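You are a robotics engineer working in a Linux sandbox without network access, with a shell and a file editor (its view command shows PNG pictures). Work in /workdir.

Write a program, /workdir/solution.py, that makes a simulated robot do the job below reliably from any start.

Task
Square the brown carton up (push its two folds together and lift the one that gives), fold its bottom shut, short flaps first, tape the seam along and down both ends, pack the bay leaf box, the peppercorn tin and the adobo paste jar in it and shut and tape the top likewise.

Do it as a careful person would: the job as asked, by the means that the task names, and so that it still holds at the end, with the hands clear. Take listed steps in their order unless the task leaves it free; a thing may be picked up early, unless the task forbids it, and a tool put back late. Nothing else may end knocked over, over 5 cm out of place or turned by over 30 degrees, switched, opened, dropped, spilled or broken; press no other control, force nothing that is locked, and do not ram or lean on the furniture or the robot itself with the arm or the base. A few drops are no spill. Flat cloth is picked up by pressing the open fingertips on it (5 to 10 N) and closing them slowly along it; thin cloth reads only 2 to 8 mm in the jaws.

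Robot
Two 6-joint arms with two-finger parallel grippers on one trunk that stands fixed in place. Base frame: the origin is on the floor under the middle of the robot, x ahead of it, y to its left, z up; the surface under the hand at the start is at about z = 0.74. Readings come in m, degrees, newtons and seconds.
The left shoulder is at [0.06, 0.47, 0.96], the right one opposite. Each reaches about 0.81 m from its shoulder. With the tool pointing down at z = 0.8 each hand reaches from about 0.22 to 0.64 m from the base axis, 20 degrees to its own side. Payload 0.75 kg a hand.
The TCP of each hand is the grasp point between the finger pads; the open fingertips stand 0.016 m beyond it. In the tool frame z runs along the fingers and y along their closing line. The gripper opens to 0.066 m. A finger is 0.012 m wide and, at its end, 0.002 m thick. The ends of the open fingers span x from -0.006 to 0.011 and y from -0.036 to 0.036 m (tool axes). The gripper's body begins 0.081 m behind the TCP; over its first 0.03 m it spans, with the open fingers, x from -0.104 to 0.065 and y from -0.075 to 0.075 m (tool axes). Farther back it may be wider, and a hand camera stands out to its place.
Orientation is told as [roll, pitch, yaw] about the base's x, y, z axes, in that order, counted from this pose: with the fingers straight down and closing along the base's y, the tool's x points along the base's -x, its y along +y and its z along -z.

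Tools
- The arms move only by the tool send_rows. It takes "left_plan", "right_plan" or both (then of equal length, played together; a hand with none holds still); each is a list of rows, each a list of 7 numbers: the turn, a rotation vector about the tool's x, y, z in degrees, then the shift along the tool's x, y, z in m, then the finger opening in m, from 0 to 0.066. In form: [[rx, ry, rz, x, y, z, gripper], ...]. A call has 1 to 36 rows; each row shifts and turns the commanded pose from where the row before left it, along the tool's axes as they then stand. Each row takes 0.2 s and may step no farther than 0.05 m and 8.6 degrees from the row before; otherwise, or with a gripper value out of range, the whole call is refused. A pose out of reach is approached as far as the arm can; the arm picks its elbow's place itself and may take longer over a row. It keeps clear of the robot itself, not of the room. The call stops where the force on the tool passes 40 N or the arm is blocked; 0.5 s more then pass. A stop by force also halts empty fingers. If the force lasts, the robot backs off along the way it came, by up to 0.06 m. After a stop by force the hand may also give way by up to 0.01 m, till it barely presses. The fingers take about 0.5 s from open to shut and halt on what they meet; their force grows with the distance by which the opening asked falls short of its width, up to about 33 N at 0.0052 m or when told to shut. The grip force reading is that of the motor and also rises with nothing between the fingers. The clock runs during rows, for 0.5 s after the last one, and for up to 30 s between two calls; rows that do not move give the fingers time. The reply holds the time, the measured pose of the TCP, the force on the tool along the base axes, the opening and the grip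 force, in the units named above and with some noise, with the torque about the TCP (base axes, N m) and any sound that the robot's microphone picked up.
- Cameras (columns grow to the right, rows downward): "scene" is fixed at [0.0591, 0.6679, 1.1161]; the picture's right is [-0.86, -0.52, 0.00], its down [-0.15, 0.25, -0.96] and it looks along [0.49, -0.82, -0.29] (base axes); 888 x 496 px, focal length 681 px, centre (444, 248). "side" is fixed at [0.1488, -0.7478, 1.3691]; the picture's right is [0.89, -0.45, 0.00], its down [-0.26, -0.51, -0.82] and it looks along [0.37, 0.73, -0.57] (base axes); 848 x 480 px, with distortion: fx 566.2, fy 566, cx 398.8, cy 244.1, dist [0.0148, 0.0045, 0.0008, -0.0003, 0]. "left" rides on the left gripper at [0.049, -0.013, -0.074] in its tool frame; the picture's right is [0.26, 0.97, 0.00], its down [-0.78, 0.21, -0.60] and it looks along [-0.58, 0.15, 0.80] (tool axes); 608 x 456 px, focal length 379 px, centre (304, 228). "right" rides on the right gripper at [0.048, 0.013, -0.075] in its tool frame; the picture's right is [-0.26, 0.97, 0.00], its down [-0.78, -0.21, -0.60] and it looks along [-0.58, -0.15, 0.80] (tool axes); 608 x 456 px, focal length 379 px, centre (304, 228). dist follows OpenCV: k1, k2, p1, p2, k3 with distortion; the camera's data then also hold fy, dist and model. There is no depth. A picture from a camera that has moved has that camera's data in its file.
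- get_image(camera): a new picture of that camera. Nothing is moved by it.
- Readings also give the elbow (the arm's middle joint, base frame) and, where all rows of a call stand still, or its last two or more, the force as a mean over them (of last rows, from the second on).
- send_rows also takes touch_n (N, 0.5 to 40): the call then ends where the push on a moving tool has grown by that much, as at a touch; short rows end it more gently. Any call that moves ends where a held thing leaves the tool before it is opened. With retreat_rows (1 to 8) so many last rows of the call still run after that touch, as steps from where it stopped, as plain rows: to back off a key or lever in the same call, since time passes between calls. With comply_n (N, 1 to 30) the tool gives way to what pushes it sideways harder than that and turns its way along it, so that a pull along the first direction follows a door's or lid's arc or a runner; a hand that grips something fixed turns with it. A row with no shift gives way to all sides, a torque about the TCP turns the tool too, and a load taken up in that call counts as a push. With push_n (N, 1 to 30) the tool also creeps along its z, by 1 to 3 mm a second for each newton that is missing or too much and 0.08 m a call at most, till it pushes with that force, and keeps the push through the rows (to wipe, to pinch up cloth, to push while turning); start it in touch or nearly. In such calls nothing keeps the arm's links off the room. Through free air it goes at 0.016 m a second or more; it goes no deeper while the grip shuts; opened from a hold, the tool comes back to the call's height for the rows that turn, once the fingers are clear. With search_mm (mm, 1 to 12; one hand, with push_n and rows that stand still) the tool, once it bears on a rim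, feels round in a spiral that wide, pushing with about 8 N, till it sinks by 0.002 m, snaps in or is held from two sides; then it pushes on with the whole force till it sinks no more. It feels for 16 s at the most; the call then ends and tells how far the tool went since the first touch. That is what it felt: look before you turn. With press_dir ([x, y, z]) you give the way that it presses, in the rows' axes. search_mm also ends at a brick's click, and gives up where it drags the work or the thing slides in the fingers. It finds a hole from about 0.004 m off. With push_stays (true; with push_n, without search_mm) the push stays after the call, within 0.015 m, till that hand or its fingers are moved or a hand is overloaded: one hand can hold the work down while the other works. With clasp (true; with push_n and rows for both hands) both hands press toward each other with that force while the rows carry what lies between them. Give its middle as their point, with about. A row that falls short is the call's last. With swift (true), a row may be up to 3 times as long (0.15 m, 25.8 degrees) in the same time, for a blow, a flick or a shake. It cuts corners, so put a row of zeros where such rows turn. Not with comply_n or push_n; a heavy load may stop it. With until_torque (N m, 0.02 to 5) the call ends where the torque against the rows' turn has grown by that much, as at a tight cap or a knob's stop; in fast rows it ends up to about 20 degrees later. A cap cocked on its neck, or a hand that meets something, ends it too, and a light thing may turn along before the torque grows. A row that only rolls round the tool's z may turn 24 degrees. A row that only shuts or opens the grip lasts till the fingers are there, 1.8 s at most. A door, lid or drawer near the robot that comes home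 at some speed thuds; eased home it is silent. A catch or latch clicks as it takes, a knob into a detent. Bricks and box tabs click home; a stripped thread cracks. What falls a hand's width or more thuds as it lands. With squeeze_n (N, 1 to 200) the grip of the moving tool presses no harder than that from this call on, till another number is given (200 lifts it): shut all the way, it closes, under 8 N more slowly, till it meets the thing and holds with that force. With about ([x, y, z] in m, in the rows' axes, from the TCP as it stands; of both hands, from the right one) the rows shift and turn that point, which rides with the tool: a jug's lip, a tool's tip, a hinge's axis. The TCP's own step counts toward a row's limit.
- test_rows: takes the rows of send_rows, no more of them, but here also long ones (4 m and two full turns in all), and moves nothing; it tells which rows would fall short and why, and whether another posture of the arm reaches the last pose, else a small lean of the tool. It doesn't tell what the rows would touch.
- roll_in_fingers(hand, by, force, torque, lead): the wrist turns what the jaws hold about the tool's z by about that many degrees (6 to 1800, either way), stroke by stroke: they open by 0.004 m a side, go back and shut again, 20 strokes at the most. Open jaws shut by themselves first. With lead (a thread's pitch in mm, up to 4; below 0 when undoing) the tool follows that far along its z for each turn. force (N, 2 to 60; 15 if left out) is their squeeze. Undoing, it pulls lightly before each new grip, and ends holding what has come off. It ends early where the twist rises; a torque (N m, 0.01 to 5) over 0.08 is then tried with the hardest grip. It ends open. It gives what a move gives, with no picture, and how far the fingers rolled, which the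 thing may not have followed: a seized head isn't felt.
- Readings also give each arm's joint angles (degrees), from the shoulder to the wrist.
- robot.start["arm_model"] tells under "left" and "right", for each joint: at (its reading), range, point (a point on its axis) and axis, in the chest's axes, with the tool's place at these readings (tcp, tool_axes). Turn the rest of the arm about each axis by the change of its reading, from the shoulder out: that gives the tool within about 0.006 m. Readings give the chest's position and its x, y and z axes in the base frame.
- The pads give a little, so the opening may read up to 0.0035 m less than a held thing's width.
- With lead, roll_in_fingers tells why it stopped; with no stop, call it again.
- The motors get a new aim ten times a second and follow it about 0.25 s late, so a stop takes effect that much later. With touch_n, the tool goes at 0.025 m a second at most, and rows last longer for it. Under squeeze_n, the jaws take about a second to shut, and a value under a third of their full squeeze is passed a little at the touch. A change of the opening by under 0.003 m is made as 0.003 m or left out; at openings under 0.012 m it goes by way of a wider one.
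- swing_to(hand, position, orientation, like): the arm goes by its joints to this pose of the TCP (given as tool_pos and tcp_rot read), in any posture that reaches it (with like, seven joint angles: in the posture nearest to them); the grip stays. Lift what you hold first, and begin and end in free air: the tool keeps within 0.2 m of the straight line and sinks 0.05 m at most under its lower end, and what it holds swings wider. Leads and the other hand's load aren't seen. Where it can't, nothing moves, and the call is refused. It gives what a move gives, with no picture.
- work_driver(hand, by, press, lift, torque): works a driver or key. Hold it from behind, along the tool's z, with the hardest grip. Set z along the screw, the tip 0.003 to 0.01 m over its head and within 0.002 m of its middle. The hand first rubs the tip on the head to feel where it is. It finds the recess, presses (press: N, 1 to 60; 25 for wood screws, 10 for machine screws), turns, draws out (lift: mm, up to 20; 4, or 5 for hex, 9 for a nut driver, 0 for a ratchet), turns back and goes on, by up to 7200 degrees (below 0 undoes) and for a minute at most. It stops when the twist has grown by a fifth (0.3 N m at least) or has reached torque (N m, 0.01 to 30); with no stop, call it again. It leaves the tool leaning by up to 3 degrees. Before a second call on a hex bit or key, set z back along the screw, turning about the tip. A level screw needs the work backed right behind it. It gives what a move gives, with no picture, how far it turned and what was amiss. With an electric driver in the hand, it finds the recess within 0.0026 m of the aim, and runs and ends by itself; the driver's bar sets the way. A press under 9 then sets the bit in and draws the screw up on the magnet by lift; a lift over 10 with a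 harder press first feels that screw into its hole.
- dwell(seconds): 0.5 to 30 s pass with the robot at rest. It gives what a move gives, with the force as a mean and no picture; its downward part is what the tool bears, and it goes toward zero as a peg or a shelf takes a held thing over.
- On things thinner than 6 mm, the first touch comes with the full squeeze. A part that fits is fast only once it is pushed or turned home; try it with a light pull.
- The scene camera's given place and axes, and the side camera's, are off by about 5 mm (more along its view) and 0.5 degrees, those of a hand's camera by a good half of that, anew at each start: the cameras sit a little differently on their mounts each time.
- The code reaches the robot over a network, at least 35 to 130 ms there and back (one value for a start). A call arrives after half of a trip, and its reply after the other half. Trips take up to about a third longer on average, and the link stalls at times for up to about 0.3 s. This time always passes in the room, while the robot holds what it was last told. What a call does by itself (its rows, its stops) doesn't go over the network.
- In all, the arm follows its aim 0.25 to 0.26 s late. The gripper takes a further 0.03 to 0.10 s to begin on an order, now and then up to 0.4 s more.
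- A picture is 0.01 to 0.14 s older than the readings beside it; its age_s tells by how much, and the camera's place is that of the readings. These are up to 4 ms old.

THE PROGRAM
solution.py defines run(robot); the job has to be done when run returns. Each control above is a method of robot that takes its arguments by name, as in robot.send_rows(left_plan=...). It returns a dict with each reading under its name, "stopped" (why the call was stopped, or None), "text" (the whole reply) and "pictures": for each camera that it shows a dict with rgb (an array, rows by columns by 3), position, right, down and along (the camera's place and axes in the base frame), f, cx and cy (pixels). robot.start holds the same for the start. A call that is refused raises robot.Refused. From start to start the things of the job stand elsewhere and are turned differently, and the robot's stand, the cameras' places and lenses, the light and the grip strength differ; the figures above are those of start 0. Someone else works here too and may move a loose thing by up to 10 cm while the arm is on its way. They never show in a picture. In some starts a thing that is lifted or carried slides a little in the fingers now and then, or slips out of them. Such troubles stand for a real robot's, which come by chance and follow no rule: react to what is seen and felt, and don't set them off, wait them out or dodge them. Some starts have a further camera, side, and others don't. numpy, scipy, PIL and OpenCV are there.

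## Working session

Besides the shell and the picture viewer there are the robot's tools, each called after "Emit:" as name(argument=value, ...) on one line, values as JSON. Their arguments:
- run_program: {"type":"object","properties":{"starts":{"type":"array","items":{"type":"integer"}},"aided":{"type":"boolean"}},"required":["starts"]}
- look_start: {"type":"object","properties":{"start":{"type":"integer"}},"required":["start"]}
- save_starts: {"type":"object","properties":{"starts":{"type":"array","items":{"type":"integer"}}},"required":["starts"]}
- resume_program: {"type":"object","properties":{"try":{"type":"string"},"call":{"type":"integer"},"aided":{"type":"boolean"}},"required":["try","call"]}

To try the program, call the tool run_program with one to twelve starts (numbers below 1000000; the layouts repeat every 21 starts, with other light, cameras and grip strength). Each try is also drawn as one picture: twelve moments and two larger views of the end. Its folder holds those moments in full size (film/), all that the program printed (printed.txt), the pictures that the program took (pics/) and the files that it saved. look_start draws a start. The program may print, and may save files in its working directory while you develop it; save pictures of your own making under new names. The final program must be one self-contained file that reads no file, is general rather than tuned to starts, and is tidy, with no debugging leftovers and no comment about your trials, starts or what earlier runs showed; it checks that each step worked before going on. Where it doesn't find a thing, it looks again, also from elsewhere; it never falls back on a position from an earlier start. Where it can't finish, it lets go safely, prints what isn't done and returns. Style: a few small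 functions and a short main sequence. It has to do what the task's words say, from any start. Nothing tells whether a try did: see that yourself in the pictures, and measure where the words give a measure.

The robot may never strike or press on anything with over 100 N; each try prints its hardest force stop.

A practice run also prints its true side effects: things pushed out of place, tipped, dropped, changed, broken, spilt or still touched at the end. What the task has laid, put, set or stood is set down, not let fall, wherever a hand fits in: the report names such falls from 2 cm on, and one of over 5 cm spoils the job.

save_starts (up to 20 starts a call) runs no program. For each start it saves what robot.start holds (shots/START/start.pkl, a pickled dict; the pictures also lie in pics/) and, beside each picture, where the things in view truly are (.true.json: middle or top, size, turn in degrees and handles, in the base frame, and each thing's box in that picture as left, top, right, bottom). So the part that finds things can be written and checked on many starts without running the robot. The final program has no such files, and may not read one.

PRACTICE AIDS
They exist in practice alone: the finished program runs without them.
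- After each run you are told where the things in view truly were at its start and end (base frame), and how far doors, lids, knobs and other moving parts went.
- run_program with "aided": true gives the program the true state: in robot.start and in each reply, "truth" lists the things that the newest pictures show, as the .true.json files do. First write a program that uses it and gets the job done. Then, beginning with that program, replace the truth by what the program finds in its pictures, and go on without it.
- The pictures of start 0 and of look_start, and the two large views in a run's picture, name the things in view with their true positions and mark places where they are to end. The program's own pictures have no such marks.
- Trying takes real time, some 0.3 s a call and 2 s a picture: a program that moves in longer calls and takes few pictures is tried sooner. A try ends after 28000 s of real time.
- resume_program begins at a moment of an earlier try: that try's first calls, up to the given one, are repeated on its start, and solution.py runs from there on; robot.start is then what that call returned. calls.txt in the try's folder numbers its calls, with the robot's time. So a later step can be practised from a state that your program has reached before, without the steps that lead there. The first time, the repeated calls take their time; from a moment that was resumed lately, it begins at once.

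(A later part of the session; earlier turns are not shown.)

```bash
cd /workdir; ls; wc -l src/*.py dev/*.py; cat src/a_geo.py src/b_arm.py
```

```text
calib1.pkl
dev
last
lg
mk.sh
old
pics
runs
shots
solution.py
src
start0
tools
view
  167 src/a_geo.py
  187 src/b_arm.py
  192 src/c_see.py
   40 src/d_survey.py
  121 src/e_carton.py
  136 src/f_flaps.py
   85 src/g_tape.py
   25 dev/e20.py
   14 dev/e21.py
   14 dev/e22.py
   32 dev/f0.py
   66 dev/harness.py
 1079 total
import math

import cv2
import numpy as np
from scipy.ndimage import map_coordinates
from scipy.optimize import least_squares
from scipy.spatial.transform import Rotation

X, Y, Z = np.eye(3)
NONE = np.zeros(3)
TABLE = 0.74
OPEN = 0.066


class Trouble(Exception):
    """A step cannot be finished."""


# ---------------------------------------------------------------- geometry

def V(*values):
    return np.array(values, float)


def unit(v):
    return np.asarray(v, float) / np.linalg.norm(v)


def spin(vector):
    """Rotation matrix of a rotation vector in radians."""
    return Rotation.from_rotvec(vector).as_matrix()


def turn(axis, degrees):
    return spin(unit(axis) * math.radians(degrees))


def rotvec(R):
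    return Rotation.from_matrix(R).as_rotvec()


def angle_between(A, B):
    return math.degrees(math.acos(min(1, max(-1, (np.sum(A * B) - 1) / 2))))


def frame(z, x):
    """Axes whose z is given and whose x is as near to the given one as can be."""
    z = unit(z)
    x = unit(x - z * (x @ z))
    return np.column_stack([x, np.cross(z, x), z])


def rx(a):
    c, s = math.cos(a), math.sin(a)
    return np.array([[1, 0, 0], [0, c, -s], [0, s, c]])


def ry(a):
    c, s = math.cos(a), math.sin(a)
    return np.array([[c, 0, s], [0, 1, 0], [-s, 0, c]])


def rz(a):
    c, s = math.cos(a), math.sin(a)
    return np.array([[c, -s, 0], [s, c, 0], [0, 0, 1]])


def sind(degrees):
    return math.sin(math.radians(degrees))


def cosd(degrees):
    return math.cos(math.radians(degrees))


class Site:
    """A level frame. On the carton, u runs along its length to the right and v away from the robot."""

    def __init__(self, place, yaw):
        self.place, self.yaw, self.axes = np.array(place, float), float(yaw), rz(math.radians(yaw))
        self.u, self.v = self.axes.T[:2]

    def at(self, u, v, z=0):
        return self.place + self.axes @ V(u, v, z)

    def moved(self, u=0, v=0, z=0, yaw=0):
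        return Site(self.at(u, v, z), self.yaw + yaw)

    def toward(self, other, share):
        return Site(self.place + (other.place - self.place) * share, self.yaw + (other.yaw - self.yaw) * share)


# ---------------------------------------------------------------- kinematics

DOWN = np.diag([-1.0, 1.0, -1.0])
SHOULDER = {'left': V(0.06, 0.47, 0.96), 'right': V(0.06, -0.47, 0.96)}
JOINT_SIGNS = {'left': V(-1, 1, 1, -1, 1, -1), 'right': V(1, 1, 1, 1, 1, 1)}
JOINT_MIN = np.radians([-172, -102, 4, -170, -102, -170])
JOINT_MAX = np.radians([172, 68, 175, 170, 123, 170])
STIFFNESS = V(80, 160, 280, 85, 250, 13)
UPPER_ARM, FOREARM, HAND = V(0.06, 0, 0.3), 0.3, 0.1997
FLANGE = np.array([[0, 0, 1.0], [0, 1, 0], [-1, 0, 0]])


def chain(side, q):
    """The tool's place and axes, and a point on each joint's axis with its direction."""
    R1 = rz(q[0])
    R3 = R1 @ ry(q[1] + q[2] - math.pi / 2)
    R4 = R3 @ rx(q[3])
    R6 = R4 @ ry(q[4]) @ rx(q[5])
    shoulder = SHOULDER[side]
    elbow = shoulder + R1 @ ry(q[1]) @ UPPER_ARM
    wrist = elbow + R3[:, 0] * FOREARM
    points = np.array([shoulder, shoulder, elbow, wrist, wrist, wrist])
    axes = np.array([Z, R1[:, 1], R1[:, 1], R3[:, 0], R4[:, 1], R6[:, 0]])
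    return wrist + R6[:, 0] * HAND, R6 @ FLANGE, points, axes


def pointing(azimuth, tilt, roll=0):
    """Tool axes: tilted from straight down toward an azimuth, then rolled about the fingers."""
    return turn(Z, azimuth) @ turn(Y, -tilt) @ DOWN @ turn(Z, roll)


def forward(side, q):
    return chain(side, q)[:2]


def jacobian(side, q):
    p, _, points, axes = chain(side, q)
    return np.vstack([np.cross(axes, p - points).T, axes.T])


def inverse(side, p, R, near=None):
    """Joint angles for a pose, with the wrist bent the way nearest to near; None out of reach."""
    d = p - R[:, 2] * HAND - SHOULDER[side]
    span, upper = np.linalg.norm(d), np.linalg.norm(UPPER_ARM)
    if not 0.1 < span < upper + FOREARM - 0.004:
        return None
    crank = math.atan2(UPPER_ARM[0], UPPER_ARM[2])
    rise = math.acos((upper ** 2 + span ** 2 - FOREARM ** 2) / (2 * upper * span))
    bend = math.acos((span ** 2 - upper ** 2 - FOREARM ** 2) / (2 * upper * FOREARM))
    arm = [math.atan2(d[1], d[0]), math.atan2(math.hypot(d[0], d[1]), d[2]) - rise - crank, bend + crank]
    M = (rz(arm[0]) @ ry(arm[1] + arm[2] - math.pi / 2)).T @ R @ FLANGE.T
    ways = [V(*arm, math.atan2(s * M[1, 0], -s * M[2, 0]), s * math.acos(min(1, max(-1, M[0, 0]))),
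              math.atan2(s * M[0, 1], s * M[0, 2])) for s in (1, -1)]
    q = ways[0] if near is None else min(ways, key=lambda way: np.abs(way - near).sum())
    return q if np.all(q > JOINT_MIN) and np.all(q < JOINT_MAX) else None


def refine(side, q, p, R):
    """Joint angles close to q that agree with a finely measured pose."""
    p0, R0 = forward(side, q)
    J = jacobian(side, q) * V(1, 1, 1, 0.1, 0.1, 0.1)[:, None]
    return q + np.linalg.solve(J.T @ J + 1e-4 * np.eye(6), J.T @ np.r_[p - p0, 0.1 * rotvec(R @ R0.T)])


def lag(side, q, way):
    """How far the soft joints stay behind their aim: sag under the links' weight, and friction."""
    _, R, points, axes = chain(side, q)
    load = np.zeros(6)
    for joint, centre, mass in ((1, points[1:3].mean(0), 0.8), (2, points[2:4].mean(0), 0.75),
                                (5, points[3] + 0.09 * R[:, 2], 0.7)):
        load[:joint + 1] += (axes * np.cross(centre - points, -9.81 * mass * Z)).sum(1)[:joint + 1]
    friction = V(0.1, 0.25 + 0.085 * abs(load[1]), 0.45, 0.33, 0.3, 0.25)
    return np.radians(V(0, 0.13, 0.1, 0.4, 0.35, 0) * load - way * friction)


# ---------------------------------------------------------------- arms

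TIP = V(0.002, 0, 0.016)


def with_tip(point, axes, grip=0, push=NONE, tip=TIP):
    """The pose (place, axes, opening, push) that has a point of the fingers at a point of the room."""
    return point - axes @ tip, axes, grip, push


def raised(pose, height):
    return pose[0] + Z * height, pose[1], pose[2], NONE


class Arm:
    """One arm. Poses are true ones: the errors of the readings are allowed for."""

    def __init__(self, side, reply):
        self.side = side
        self.errors = np.zeros(12)      # joint offsets, then shift and turn of the camera on its mount
        self.way = np.zeros(6)          # the direction in which each joint last moved
        self.trim = np.zeros(6)         # how much each joint was measured to lag beyond the model
        self.grip, self.push = OPEN, np.zeros(3)
        self.load = (0.0, np.zeros(3))  # mass in the hand, and its centre in the tool's frame
        self.lever = np.zeros(3)        # where the push acts, in the tool's frame
        self.read(reply)
        self.aim = (forward(side, self.reading)[0] + V(0.001, 0, 0.0055), DOWN)
        self.target = self.reading.copy()

    def read(self, reply):
        get = lambda name: np.array(reply[f'{self.side}_{name}'], float)
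        q = np.radians(np.delete(get('joint angles'), 2)) * JOINT_SIGNS[self.side]
        R = Rotation.from_euler('xyz', get('tcp_rot'), degrees=True).as_matrix() @ DOWN
        self.reading = refine(self.side, q, get('tool_pos'), R)
        self.force, self.opening = get('wrist_force'), float(get('opening'))

    @property
    def at(self):
        return forward(self.side, self.reading + self.errors[:6])

    @property
    def goal(self):
        return forward(self.side, self.target + self.errors[:6])

    @property
    def pose(self):
        return (*self.goal, self.grip, self.push)

    def solve(self, p, R, near=None):
        q = inverse(self.side, p, R, self.target + self.errors[:6] if near is None else near)
        if q is None:
            raise Trouble(f'the {self.side} hand cannot reach {np.round(p, 3)}')
        return q

    def strain(self):
        """How far the soft joints give under the hand's push and load."""
        weight, R = 9.81 * self.load[0] * Z, self.goal[1]
        wrench = np.r_[self.push + weight, np.cross(R @ self.load[1], weight) + np.cross(R @ self.lever, self.push)]
        return jacobian(self.side, self.target).T @ wrench / STIFFNESS

    def command(self):
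        return forward(self.side, self.target - lag(self.side, self.target, self.way) - self.trim + self.strain())

    def row(self, p, R, grip, push):
        """The row that takes the commanded pose to where it must be for the hand to push so at p, R."""
        q = self.solve(p, R) - self.errors[:6]
        self.way = np.clip(self.way + (q - self.target) / math.radians(0.4), -1, 1)
        self.target, self.grip, self.push = q, grip, push
        (p, R), (p0, R0) = self.command(), self.aim
        twist, shift = np.degrees(rotvec(R0.T @ R)), R0.T @ (p - p0)
        twist *= min(1, 8.5 / (np.linalg.norm(twist) + 1e-9))
        shift *= min(1, 0.049 / (np.linalg.norm(shift) + 1e-9))
        self.aim = (p0 + R0 @ shift, R0 @ spin(np.radians(twist)))
        return [float(value) for value in (*twist, *shift, grip)]

    def shortfall(self):
        """The further push that would bring the hand to its goal against a steady resistance."""
        J = jacobian(self.side, self.target)[:3]
        return np.linalg.solve(J / STIFFNESS @ J.T, self.goal[0] - self.at[0])

    def halted(self):
        """After a stop the commanded pose is the measured one."""
        self.target, self.push = self.reading.copy(), np.zeros(3)
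        self.trim[:] = 0
        self.aim = self.command()

    def line(self, *keys, step=0.03, after=None):
        """Poses along straight lines through keys (place, axes, opening, push); None keeps a value."""
        poses = list(after or [])
        for key in keys:
            p0, R0, _, f0 = last = poses[-1] if poses else self.pose
            p1, R1, grip, f1 = (old if new is None else new for new, old in zip((*key, None, None, None), last))
            twist = rotvec(R0.T @ R1)
            n = math.ceil(max(np.linalg.norm(p1 - p0) / step, angle_between(R0, R1) / 6.5,
                              np.linalg.norm(f1 - f0) / 4, 1) - 1e-6)
            poses += [(p0 + (p1 - p0) * t, R0 @ spin(twist * t), grip, f0 + (f1 - f0) * t)
                      for t in np.arange(1, n + 1) / n]
        return poses

    def swing(self, p, R, grip=None, near=None):
        """Poses along an even move of the joints."""
        q0, q1 = self.target + self.errors[:6], self.solve(p, R, near)
        fine = [forward(self.side, q0 + (q1 - q0) * t) for t in np.linspace(0, 1, 41)]
        pace = [max(np.linalg.norm(a[0] - b[0]) / 0.035, angle_between(a[1], b[1]) / 7) for a, b in zip(fine, fine[1:])]
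        n = max(1, math.ceil(max(pace) * 40))
        return [(*forward(self.side, q0 + (q1 - q0) * i / n), self.grip if grip is None else grip, NONE)
                for i in range(1, n + 1)]


class Rig:
    """Both arms and their cameras."""

    def __init__(self, robot):
        self.robot = robot
        self.arms = self.left, self.right = Arm('left', robot.start), Arm('right', robot.start)

    def move(self, left=None, right=None, **options):
        """Plays lists of poses; returns why they were stopped, or None."""
        paths = {arm: path for arm, path in ((self.left, left), (self.right, right)) if path}
        count = max(map(len, paths.values()))
        for first in range(0, count, 36):
            rows = range(first, min(count, first + 36))
            plans = {arm.side + '_plan': [arm.row(*path[min(i, len(path) - 1)]) for i in rows]
                     for arm, path in paths.items()}
            reply = self.robot.send_rows(**plans, **options)
            self.left.read(reply)
            self.right.read(reply)
            if reply['stopped']:
                for arm in paths:
                    arm.halted()
                return reply['stopped']
        return None

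    def go(self, left, right, step=0.03):
        """Moves each hand that is given a pose there along a straight line."""
        return self.move(*[pose and arm.line(pose, step=step) for arm, pose in zip(self.arms, (left, right))])

    def follow(self, stages, firmness=(V(1, 1, 1), V(1, 1, 1))):
        """Takes both hands through pairs of poses, and adapts their push to what resists them."""
        extras = np.zeros((2, 3))
        for poses in stages:
            for _ in range(3):
                self.go(*[pose and (*pose[:3], pose[3] + extra) for pose, extra in zip(poses, extras)], 0.007)
                misses = [0]
                for arm, pose, extra, firm in zip(self.arms, poses, extras, firmness):
                    if pose:
                        extra += 0.5 * firm * arm.shortfall()
                        extra *= min(1, 9 / (np.linalg.norm(extra) + 1e-9))
                        misses.append(np.linalg.norm(firm * (arm.goal[0] - arm.at[0])))
                show('follow ' + str(extras.round().astype(int).tolist()))
                if max(misses) < 0.005:
                    break

    def wait(self, seconds):
        reply = self.robot.dwell(seconds=seconds)
        for arm in self.arms:
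            arm.read(reply)

    def reposture(self, arm, p, R, near):
        """Goes to a pose in the posture nearest to near, also with the wrist bent the other way."""
        q = arm.solve(p, R, near) - arm.errors[:6]
        arm.target, arm.way, arm.push = q, np.sign(q - arm.target), NONE
        arm.aim = p, R = arm.command()
        reply = self.robot.swing_to(
            hand=arm.side, position=p.tolist(), like=np.insert(np.degrees(q * JOINT_SIGNS[arm.side]), 2, 0).tolist(),
            orientation=Rotation.from_matrix(R @ DOWN).as_euler('xyz', degrees=True).tolist())
        arm.read(reply)

    def settle(self, *arms, within=0.0015):
        """Corrects hands in free air till they are where they were sent."""
        for _ in range(3):
            again = {}
            for arm in arms:
                if np.linalg.norm(arm.goal[0] - arm.at[0]) > within:
                    miss = arm.reading - arm.target
                    wrong = np.abs(miss) > np.radians([0.08, 0.08, 0.08, 0.3, 0.15, 0.6])
                    arm.trim += miss * wrong
                    arm.way[wrong] = -np.sign(miss[wrong])
                    again[arm.side] = [arm.pose]
            if not again:
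                break
            self.move(**again)

    def look(self, arm):
        return View(arm, self.robot.get_image(camera=arm.side)['pictures'][arm.side])
```

```bash
cd /workdir; cat src/c_see.py src/d_survey.py src/e_carton.py
```

```text
# ---------------------------------------------------------------- pictures

def mount(side):
    """Place and axes (right, down, along) of a hand camera in the tool's frame."""
    s = 1 if side == 'left' else -1
    return V(0.0484, -0.0126 * s, -0.0741), frame(V(-0.5775, 0.153 * s, 0.802), V(0.2565 * s, 0.9665, 0))


def camera_pose(side, q, errors):
    p, R = forward(side, q + errors[:6])
    place, axes = mount(side)
    return p + R @ (place + errors[6:9]), R @ spin(errors[9:]) @ axes


def looking(side, eye, spot, roll):
    """The tool's pose that puts its camera at eye, with spot in the free part of the picture."""
    place, axes = mount(side)
    along = unit(spot - eye)
    camera = frame(along, np.cross(turn(Z, roll) @ X, along)) @ rx(math.radians(-8))
    R = camera @ axes.T
    return eye - R @ place, R


def finger_corners(opening):
    """Corners of the two fingers' hulls in the tool's frame."""
    half = opening / 2
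    section = [(x, half + y, z) for z, xs, ys in ((0.016, (-0.002, 0.007), (0, 0.002)),
                                                  (-0.036, (-0.022, 0.033), (0.003, 0.024)),
                                                  (-0.06, (-0.022, 0.033), (0.005, 0.026)))
               for x in xs for y in ys]
    return [np.array(section) * V(1, s, 1) for s in (1, -1)]


def sample(image, pixels, outside=0):
    return map_coordinates(image, [pixels[..., 1], pixels[..., 0]], order=1, cval=outside)


class View:
    """A picture from a hand camera."""

    def __init__(self, arm, picture):
        self.arm = arm
        self.focal, self.centre = picture['f'], V(picture['cx'], picture['cy']) - 0.5
        place, axes = mount(arm.side)
        R = np.column_stack([picture['right'], picture['down'], picture['along']]) @ axes.T
        self.q = refine(arm.side, arm.reading, picture['position'] - R @ place, R)
        self.rgb = cv2.GaussianBlur(picture['rgb'].astype(np.float32), (0, 0), 0.7)
        self.hidden = np.ones(self.rgb.shape[:2], np.float32)
        self.hidden[3:-3, 3:-3] = 0
        for corners in finger_corners(arm.opening):
            hull = cv2.convexHull(self.pixels(corners, (place, axes)).astype(np.int32))
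            cv2.fillConvexPoly(self.hidden, hull, 1)
            cv2.polylines(self.hidden, [hull], True, 1, 34)

    @property
    def pose(self):
        return camera_pose(self.arm.side, self.q, self.arm.errors)

    def pixels(self, points, pose=None):
        place, axes = pose or self.pose
        seen = (points - place) @ axes
        return seen[..., :2] / np.maximum(seen[..., 2:], 0.005) * self.focal + self.centre

    def tint(self, blur=1.0):
        """Log ratios of red to green and of green to blue: colour whatever the brightness."""
        return -np.diff(np.log(cv2.GaussianBlur(self.rgb, (0, 0), blur) + 2), axis=2)

    def commonest(self, low, high):
        """The commonest tint within a range."""
        tints = self.tint(1.5)[(self.hidden == 0) & (self.rgb.mean(2) > 45)]
        bins = [np.arange(a, b, 0.01) for a, b in zip(low, high)]
        counts = cv2.GaussianBlur(np.histogram2d(*tints.T, bins)[0], (0, 0), 1.5, borderType=cv2.BORDER_CONSTANT)
        return V(*low) + 0.01 * (V(*np.unravel_index(counts.argmax(), counts.shape)) + 0.5)

    def likeness(self, tint, spread):
        """From 0 to 1: how near each pixel comes to a tint."""
        return np.exp(-(((self.tint() - tint) / spread) ** 2).sum(2) / 2).astype(np.float32) * (self.rgb.max(2) > 22)

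    def from_above(self, image, height, middle, size, cell):
        """image laid out on a level plane (rows along x, columns along y), zero where it is hidden."""
        steps = np.arange(-size, size + cell / 2, cell)
        grid = np.stack(np.broadcast_arrays(middle[0] + steps[:, None], middle[1] + steps, height), -1)
        return sample(image * (1 - self.hidden), self.pixels(grid)).astype(np.float32), grid


def best_match(plan, grid, shape, yaws):
    """Score, place and yaw at which shape (a function of two coordinates) best matches a plan view."""
    cell = grid[1, 0, 0] - grid[0, 0, 0]
    steps = np.arange(-round(0.26 / cell), round(0.26 / cell) + 1) * cell
    best = (-np.inf, None, None)
    for yaw in yaws:
        c, s = cosd(yaw), sind(yaw)
        kernel = shape(c * steps[:, None] + s * steps, c * steps - s * steps[:, None]).astype(np.float32)
        scores = cv2.filter2D(plan, -1, kernel, borderType=cv2.BORDER_CONSTANT) / np.abs(kernel).sum()
        at = np.unravel_index(scores.argmax(), scores.shape)
        if scores[at] > best[0]:
            best = (scores[at], grid[at], yaw)
    return best


def find_edges(view, image, pixels, normals, reach, least):
    """Along each normal, the pixel where image drops most, and whether the drop is clear."""
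    steps = np.arange(-reach, reach + 0.01, 0.25 if reach < 5 else 0.5)
    line = pixels[:, None] + normals[:, None] * steps[:, None]
    drop = sample(image, line - normals[:, None]) - sample(image, line + normals[:, None])
    drop[sample(view.hidden, line, 1) > 0] = 0
    at = drop.argmax(1)
    return line[np.arange(len(line)), at], (drop.max(1) > least) & (at > 0) & (at < len(steps) - 1)


# ---------------------------------------------------------------- the flat carton, and calibration on it

LONG, WIDE, HIGH, FLAP, BOARD = 0.22, 0.15, 0.101, 0.076, 0.0035
CARD_SPREAD = V(0.05, 0.07)


def flat_outline():
    """Points on the flat carton's upper edges, and the outward direction at each.

    The frame stands on the table under the middle of the front wall, x toward the right fold.
    """
    edges = [((-0.11, 0.046), (-0.11, -0.046)), ((0.26, -0.046), (0.26, 0.046))]
    for left, right, end in ((-0.107, 0.037, 0.123), (0.043, 0.257, 0.127)):
        corners = [(right, 0.052), (right, end), (left, end), (left, 0.052)]
        for a, b in zip(corners, corners[1:]):
            edges += [(a, b), ((b[0], -b[1]), (a[0], -a[1]))]
    points, outward = [], []
    for a, b in np.array(edges):
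        n = int(np.linalg.norm(b - a) / 0.006)
        for t in (np.arange(n) + 0.5) / n:
            x, y = a + (b - a) * t
            points.append((x, y, min(0.0125, 0.0081 + 0.035 * (x + 0.11))))
            outward.append(unit(np.cross(np.r_[b - a, 0], Z)))
    return np.array(points), np.array(outward)


def spot_flat(view):
    """Rough place and yaw of the flat carton in a picture, or None."""
    card = view.likeness(view.commonest((0.17, 0.3), (0.5, 0.62)), CARD_SPREAD)
    plan, grid = view.from_above(2 * card - 1, TABLE + 0.01, V(0.45, -0.15), 0.5, 0.005)
    inside = lambda u, v, rim: (np.abs(u) < 0.185 + rim) & (np.abs(v) < 0.125 + rim)
    score, middle, yaw = best_match(plan, grid, lambda u, v: 2 * inside(u, v, 0) - 1 * inside(u, v, 0.03),
                                    np.arange(-180, 0, 3))
    return (V(*middle[:2], TABLE) - 0.075 * turn(Z, yaw) @ X, yaw) if score > 0.25 else None


def locate_camera(view):
    """The camera's pose in the flat carton's frame and the covariance of that, or None."""
    rough = spot_flat(view)
    if rough is None:
        return None
    B, (place, axes) = turn(Z, rough[1]), view.pose
    pose = lambda x: (B.T @ (place - rough[0]) + x[:3], spin(x[3:]) @ B.T @ axes)
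    points, outward = flat_outline()
    slot = (np.abs(points[:, 0] - 0.04) < 0.004) & (np.abs(outward[:, 0]) > 0.5)
    warmth, x = view.rgb[..., 0] - view.rgb[..., 2], np.zeros(6)
    for reach in (28, 15, 8, 4, 2.5, 2.5):
        pixels = view.pixels(points, pose(x))
        along = view.pixels(points + 0.001 * np.cross(Z, outward), pose(x)) - pixels
        normals = along[:, ::-1] * V(-1, 1) / np.linalg.norm(along, axis=1)[:, None]
        found, clear = find_edges(view, warmth, pixels, normals, reach, 8)
        clear &= ~slot | (reach < 10)
        miss = lambda x: ((view.pixels(points[clear], pose(x)) - found[clear]) * normals[clear]).sum(1)
        fit = least_squares(lambda x: np.r_[miss(x), x[:3] / 0.02, x[3:] / 0.06], x,
                            loss='cauchy', f_scale=max(0.5, reach / 6))
        x = fit.x
    return (*pose(x), np.linalg.inv(fit.jac.T @ fit.jac)) if (np.abs(miss(x)) < 0.8).sum() > 70 else None


ERROR_SIZES = np.r_[np.radians([1.5, 0.5, 0.5, 3, 2, 3]), [0.003] * 3, np.radians([0.3] * 3)]


def adjust(sightings, origin, yaw):
    """Errors of both arms and the carton's pose that explain all sightings, and each one's misfit."""
    weights = [np.linalg.cholesky(np.linalg.inv(0.5 * spread + np.diag([4e-4] * 3 + [1.2e-3] * 3) ** 2)).T
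               for _, (_, _, spread) in sightings]

    def unpack(x):
        errors = {'left': x[:12] * ERROR_SIZES, 'right': x[12:24] * ERROR_SIZES}
        return errors, origin + V(x[24], x[25], 0) * 0.05, yaw + 10 * x[26]

    def misfits(x):
        errors, place, heading = unpack(x)
        B = rz(math.radians(heading))
        for (view, (eye, axes, _)), weight in zip(sightings, weights):
            p, R = camera_pose(view.arm.side, view.q, errors[view.arm.side])
            yield weight @ np.r_[B.T @ (p - place) - eye, rotvec(B.T @ R @ axes.T)]

    x = least_squares(lambda x: np.concatenate([*misfits(x), x]), np.zeros(27), loss='soft_l1', f_scale=2).x
    return *unpack(x), np.array([np.linalg.norm(m) for m in misfits(x)])


PARKED = {'left': V(0.33, 0.42, 1.08), 'right': V(0.33, -0.56, 1.08)}
CALIBRATION_VIEWS = {
    'right': [((0.40, -0.06, 1.05), 160), ((0.24, -0.19, 1.07), 40), ((0.26, -0.03, 1.05), -70),
              ((0.30, -0.54, 1.03), -40), ((0.34, -0.52, 1.02), -140)],
    'left': [((0.22, 0.06, 1.08), 50), ((0.45, 0.07, 1.02), 60), ((0.27, 0.02, 1.04), -70),
             ((0.36, -0.07, 1.05), 180), ((0.48, 0.22, 1.03), -100)]}
EASY_WRIST = V(0, 0, 1.5, 0, 1.5, 0)


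def park(arm):
    return arm.swing(PARKED[arm.side], DOWN, OPEN, EASY_WRIST)


def view_from(rig, arm, eye, spot, roll=0):
    rig.move(**{arm.side: arm.swing(*looking(arm.side, V(*eye), spot, roll), OPEN, EASY_WRIST)})
    return rig.look(arm)


def calibrate(rig):
    """Finds the flat carton, and from several views of it the errors of both arms."""
    rig.move(left=park(rig.left))
    for spot in (V(0.42, -0.24, TABLE), V(0.42, -0.05, TABLE), V(0.42, -0.42, TABLE)):
        rough = spot_flat(view_from(rig, rig.right, (0.3, spot[1], 1.17), spot, 90))
        if rough:
            break
    else:
        raise Trouble('the flat carton was not found')
    middle = rough[0] + 0.07 * turn(Z, rough[1]) @ X
    sightings = []
    for arm in (rig.right, rig.left):
        for eye, roll in CALIBRATION_VIEWS[arm.side]:
            view = view_from(rig, arm, eye, middle, roll)
            sightings.append((view, locate_camera(view)))
        rig.move(**{arm.side: park(arm)})
    errors, origin, yaw, misfits = adjust([s for s in sightings if s[1]], *rough)
    for arm in (rig.left, rig.right):
        arm.errors = errors[arm.side]
    return origin, yaw, misfits


# ---------------------------------------------------------------- moving and squaring the carton

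END = 0.1135                                     # from the carton's middle to the outside of an end wall
MIDDLE = {'lying': 0.0785, 'inverted': 0.126, 'upright': 0.054}    # height of its middle over the table
RIM = 0.051                                      # from its middle to the creases of the flaps


def slide(rig, start, end, u, height, force):
    """Presses both fingertips on the carton and slides it over the table from one site to another."""
    arm = rig.right
    way = np.linalg.norm(end.place - start.place) + 0.1 * math.radians(abs(end.yaw - start.yaw))
    sites = [start.toward(end, t) for t in np.linspace(0, 1, 4 + int(way / 0.008))]
    points = np.array([site.at(u, 0, height) for site in sites])
    drags = np.gradient(points, axis=0)
    drags *= 0.22 * force / (np.linalg.norm(drags, axis=1, keepdims=True) + 1e-4)
    path = [with_tip(point, pointing(site.yaw + 180, 0), OPEN, drag - Z * force)
            for point, site, drag in zip(points, sites, drags)]
    rig.move(right=arm.swing(*raised(path[0], 0.07)[:3], EASY_WRIST))
    rig.move(right=arm.line(raised(path[0], 0.015)))
    rig.settle(arm)
    rig.move(right=arm.line(raised(path[0], 0), (*path[0][:3], -Z * force), step=0.005))
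    show('pressed')
    rig.move(right=path)
    show('slid')
    rig.move(right=arm.line((None, None, None, -Z * force), raised(path[-1], 0), raised(path[-1], 0.06), step=0.015))


def at_left_fold(flat, gap=0, height=-0.001, tilt=25, push=NONE):
    axes = frame(flat.u * sind(tilt) - Z * cosd(tilt), -flat.u)
    return with_tip(flat.at(-0.12 - gap, 0, height), axes, 0, push, V(0.007, 0, 0.016))


def at_right_fold(flat, angle, push=NONE, gap=0, lift=0):
    """The outer finger on the right fold, when the walls have risen by an angle."""
    tilt, depth = np.interp(angle, (30, 75), (25, 16)), np.interp(angle, (12, 45), (-0.0035, 0.004))
    fold = flat.at(0.112 + WIDE * cosd(angle) + gap, 0, 0.005 + WIDE * sind(angle) + lift)
    axes = frame(-flat.u * sind(tilt) - Z * cosd(tilt), -flat.v)
    return with_tip(fold, axes, OPEN, push, V(0.0025, -OPEN / 2, 0.016 - depth))


def squeezing(flat, angle):
    """Both hands pushing the two folds together along the line between them."""
    force = np.interp(angle, (10, 20, 45, 90), (18, 12, 6, 4))
    push = force * unit(flat.axes @ V(LONG + WIDE * cosd(angle), 0, WIDE * sind(angle)))
    return (at_left_fold(flat, tilt=np.interp(angle, (30, 75), (25, 38)), push=flat.u * (push @ flat.u) - Z),
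            at_right_fold(flat, angle, -push, lift=np.interp(angle, (15, 60), (0, -0.003))))


def square(rig, flat):
    """Opens the flat carton, and bends it past square so that it springs back to square."""
    left, right = rig.left, rig.right
    rig.move(left=left.swing(*at_left_fold(flat, 0.01, 0.09)[:3], EASY_WRIST),
             right=right.swing(*at_right_fold(flat, 0, gap=0.012, lift=0.09)[:3], EASY_WRIST))
    rig.go(at_left_fold(flat, 0.008, 0.012), at_right_fold(flat, 0, gap=0.012, lift=0.02), 0.02)
    rig.settle(left, right)
    rig.go(at_left_fold(flat, 0.008, push=-Z), at_right_fold(flat, 0, gap=0.012), 0.005)
    flat = flat.moved(u=-0.008)
    rig.go(None, at_right_fold(flat, 0), 0.005)
    rig.go(*squeezing(flat, 0))
    show('in')
    for angles in (np.arange(2, 31, 2), np.arange(33, 85, 3)):
        rig.move(*zip(*[squeezing(flat, angle) for angle in angles]))
        show('arc')
    pressing = lambda angle: at_right_fold(flat, angle, lift=-0.004, push=(
        -Z * np.interp(angle, (85, 95, 105, 120), (10, 7, 4, 2.5)) - flat.u * np.interp(angle, (85, 105), (2, 0))))
    rig.go(None, pressing(84))
    show('press')
    rig.move(left=left.line(at_left_fold(flat, 0.02, 0.008, 38), at_left_fold(flat, 0.07, 0.07, 38),
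                            at_left_fold(flat, 0.15, 0.16, 38)))
    rig.move(right=[pressing(angle) for angle in range(87, 139, 3)])
    rig.wait(6)
    show('over')
    rig.move(right=[at_right_fold(flat, angle, lift=0.002) for angle in range(135, 89, -3)])
    rig.move(right=right.line(at_right_fold(flat, 90, gap=0.004, lift=0.01),
                              at_right_fold(flat, 90, gap=0.02, lift=0.07), step=0.012))
    show('free')
    return flat


def clasping(site, height, angle, offset, roll, gap=0, force=0):
    """Both hands on the end walls of a carton that is turned by an angle about its length."""
    axes = site.axes @ turn(X, angle)
    middle = site.at(0, 0, height) + axes @ offset
    left = frame(site.u * cosd(12) - Z * sind(12), -site.v)
    right = axes @ turn(X, roll) @ frame(-X * cosd(10) - Z * sind(10), -Z)
    return (with_tip(middle - site.u * (END + gap), left, 0, site.u * force, V(0.002, 0, 0.0165)),
            with_tip(middle + site.u * (END + gap), right, 0.054, -site.u * force, V(0.004, 0, 0.0165)))


TUMBLES = {     # turn about the length, where it is clasped, roll of the right hand, and how it lies then
    'lying': (-90, V(0, -0.02, 0.03), -24, 'inverted'),
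    'inverted': (90, V(0, 0.03, 0.018), -114, 'lying'),
    'again': (90, V(0, 0.03, 0.03), -114, 'upright')}


def tumble(rig, start, end, lie, how):
    """Clasps the carton by its end walls, lifts it, gives it a quarter turn and sets it down."""
    angle, offset, roll, after = TUMBLES[how]
    before = lambda gap, force=0: clasping(start, MIDDLE[lie], 0, offset, roll, gap, force)
    done = lambda gap, force=0: clasping(end, MIDDLE[after], angle, offset, roll, gap, force)
    rig.move(*[arm.swing(*raised(pose, 0.1)[:3], near) for arm, pose, near in
               zip(rig.arms, before(0.06), (EASY_WRIST, V(0, 0, 1.5, 1.5, 1.5, 0)))])
    rig.go(*before(0.02))
    rig.settle(*rig.arms)
    show('beside')
    rig.go(*before(0), 0.007)
    rig.go(*before(0, 10))
    show('clasp')
    path = [(start, height, 0) for height in np.linspace(MIDDLE[lie], 0.17, 10)[1:]]
    path += [(start.toward(end, t), 0.17, angle * t) for t in np.linspace(0, 1, 19)[1:]]
    rig.move(*zip(*[clasping(*stage, offset, roll, 0, 10) for stage in path]))
    show('turned')
    rig.go(*done(0, 10), 0.007)
    show('down')
    rig.go(*done(0))
    rig.go(*done(0.025), 0.007)
    rig.go(*[raised(pose, 0.1) for pose in done(0.06)])
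    show('free')
    return after
```

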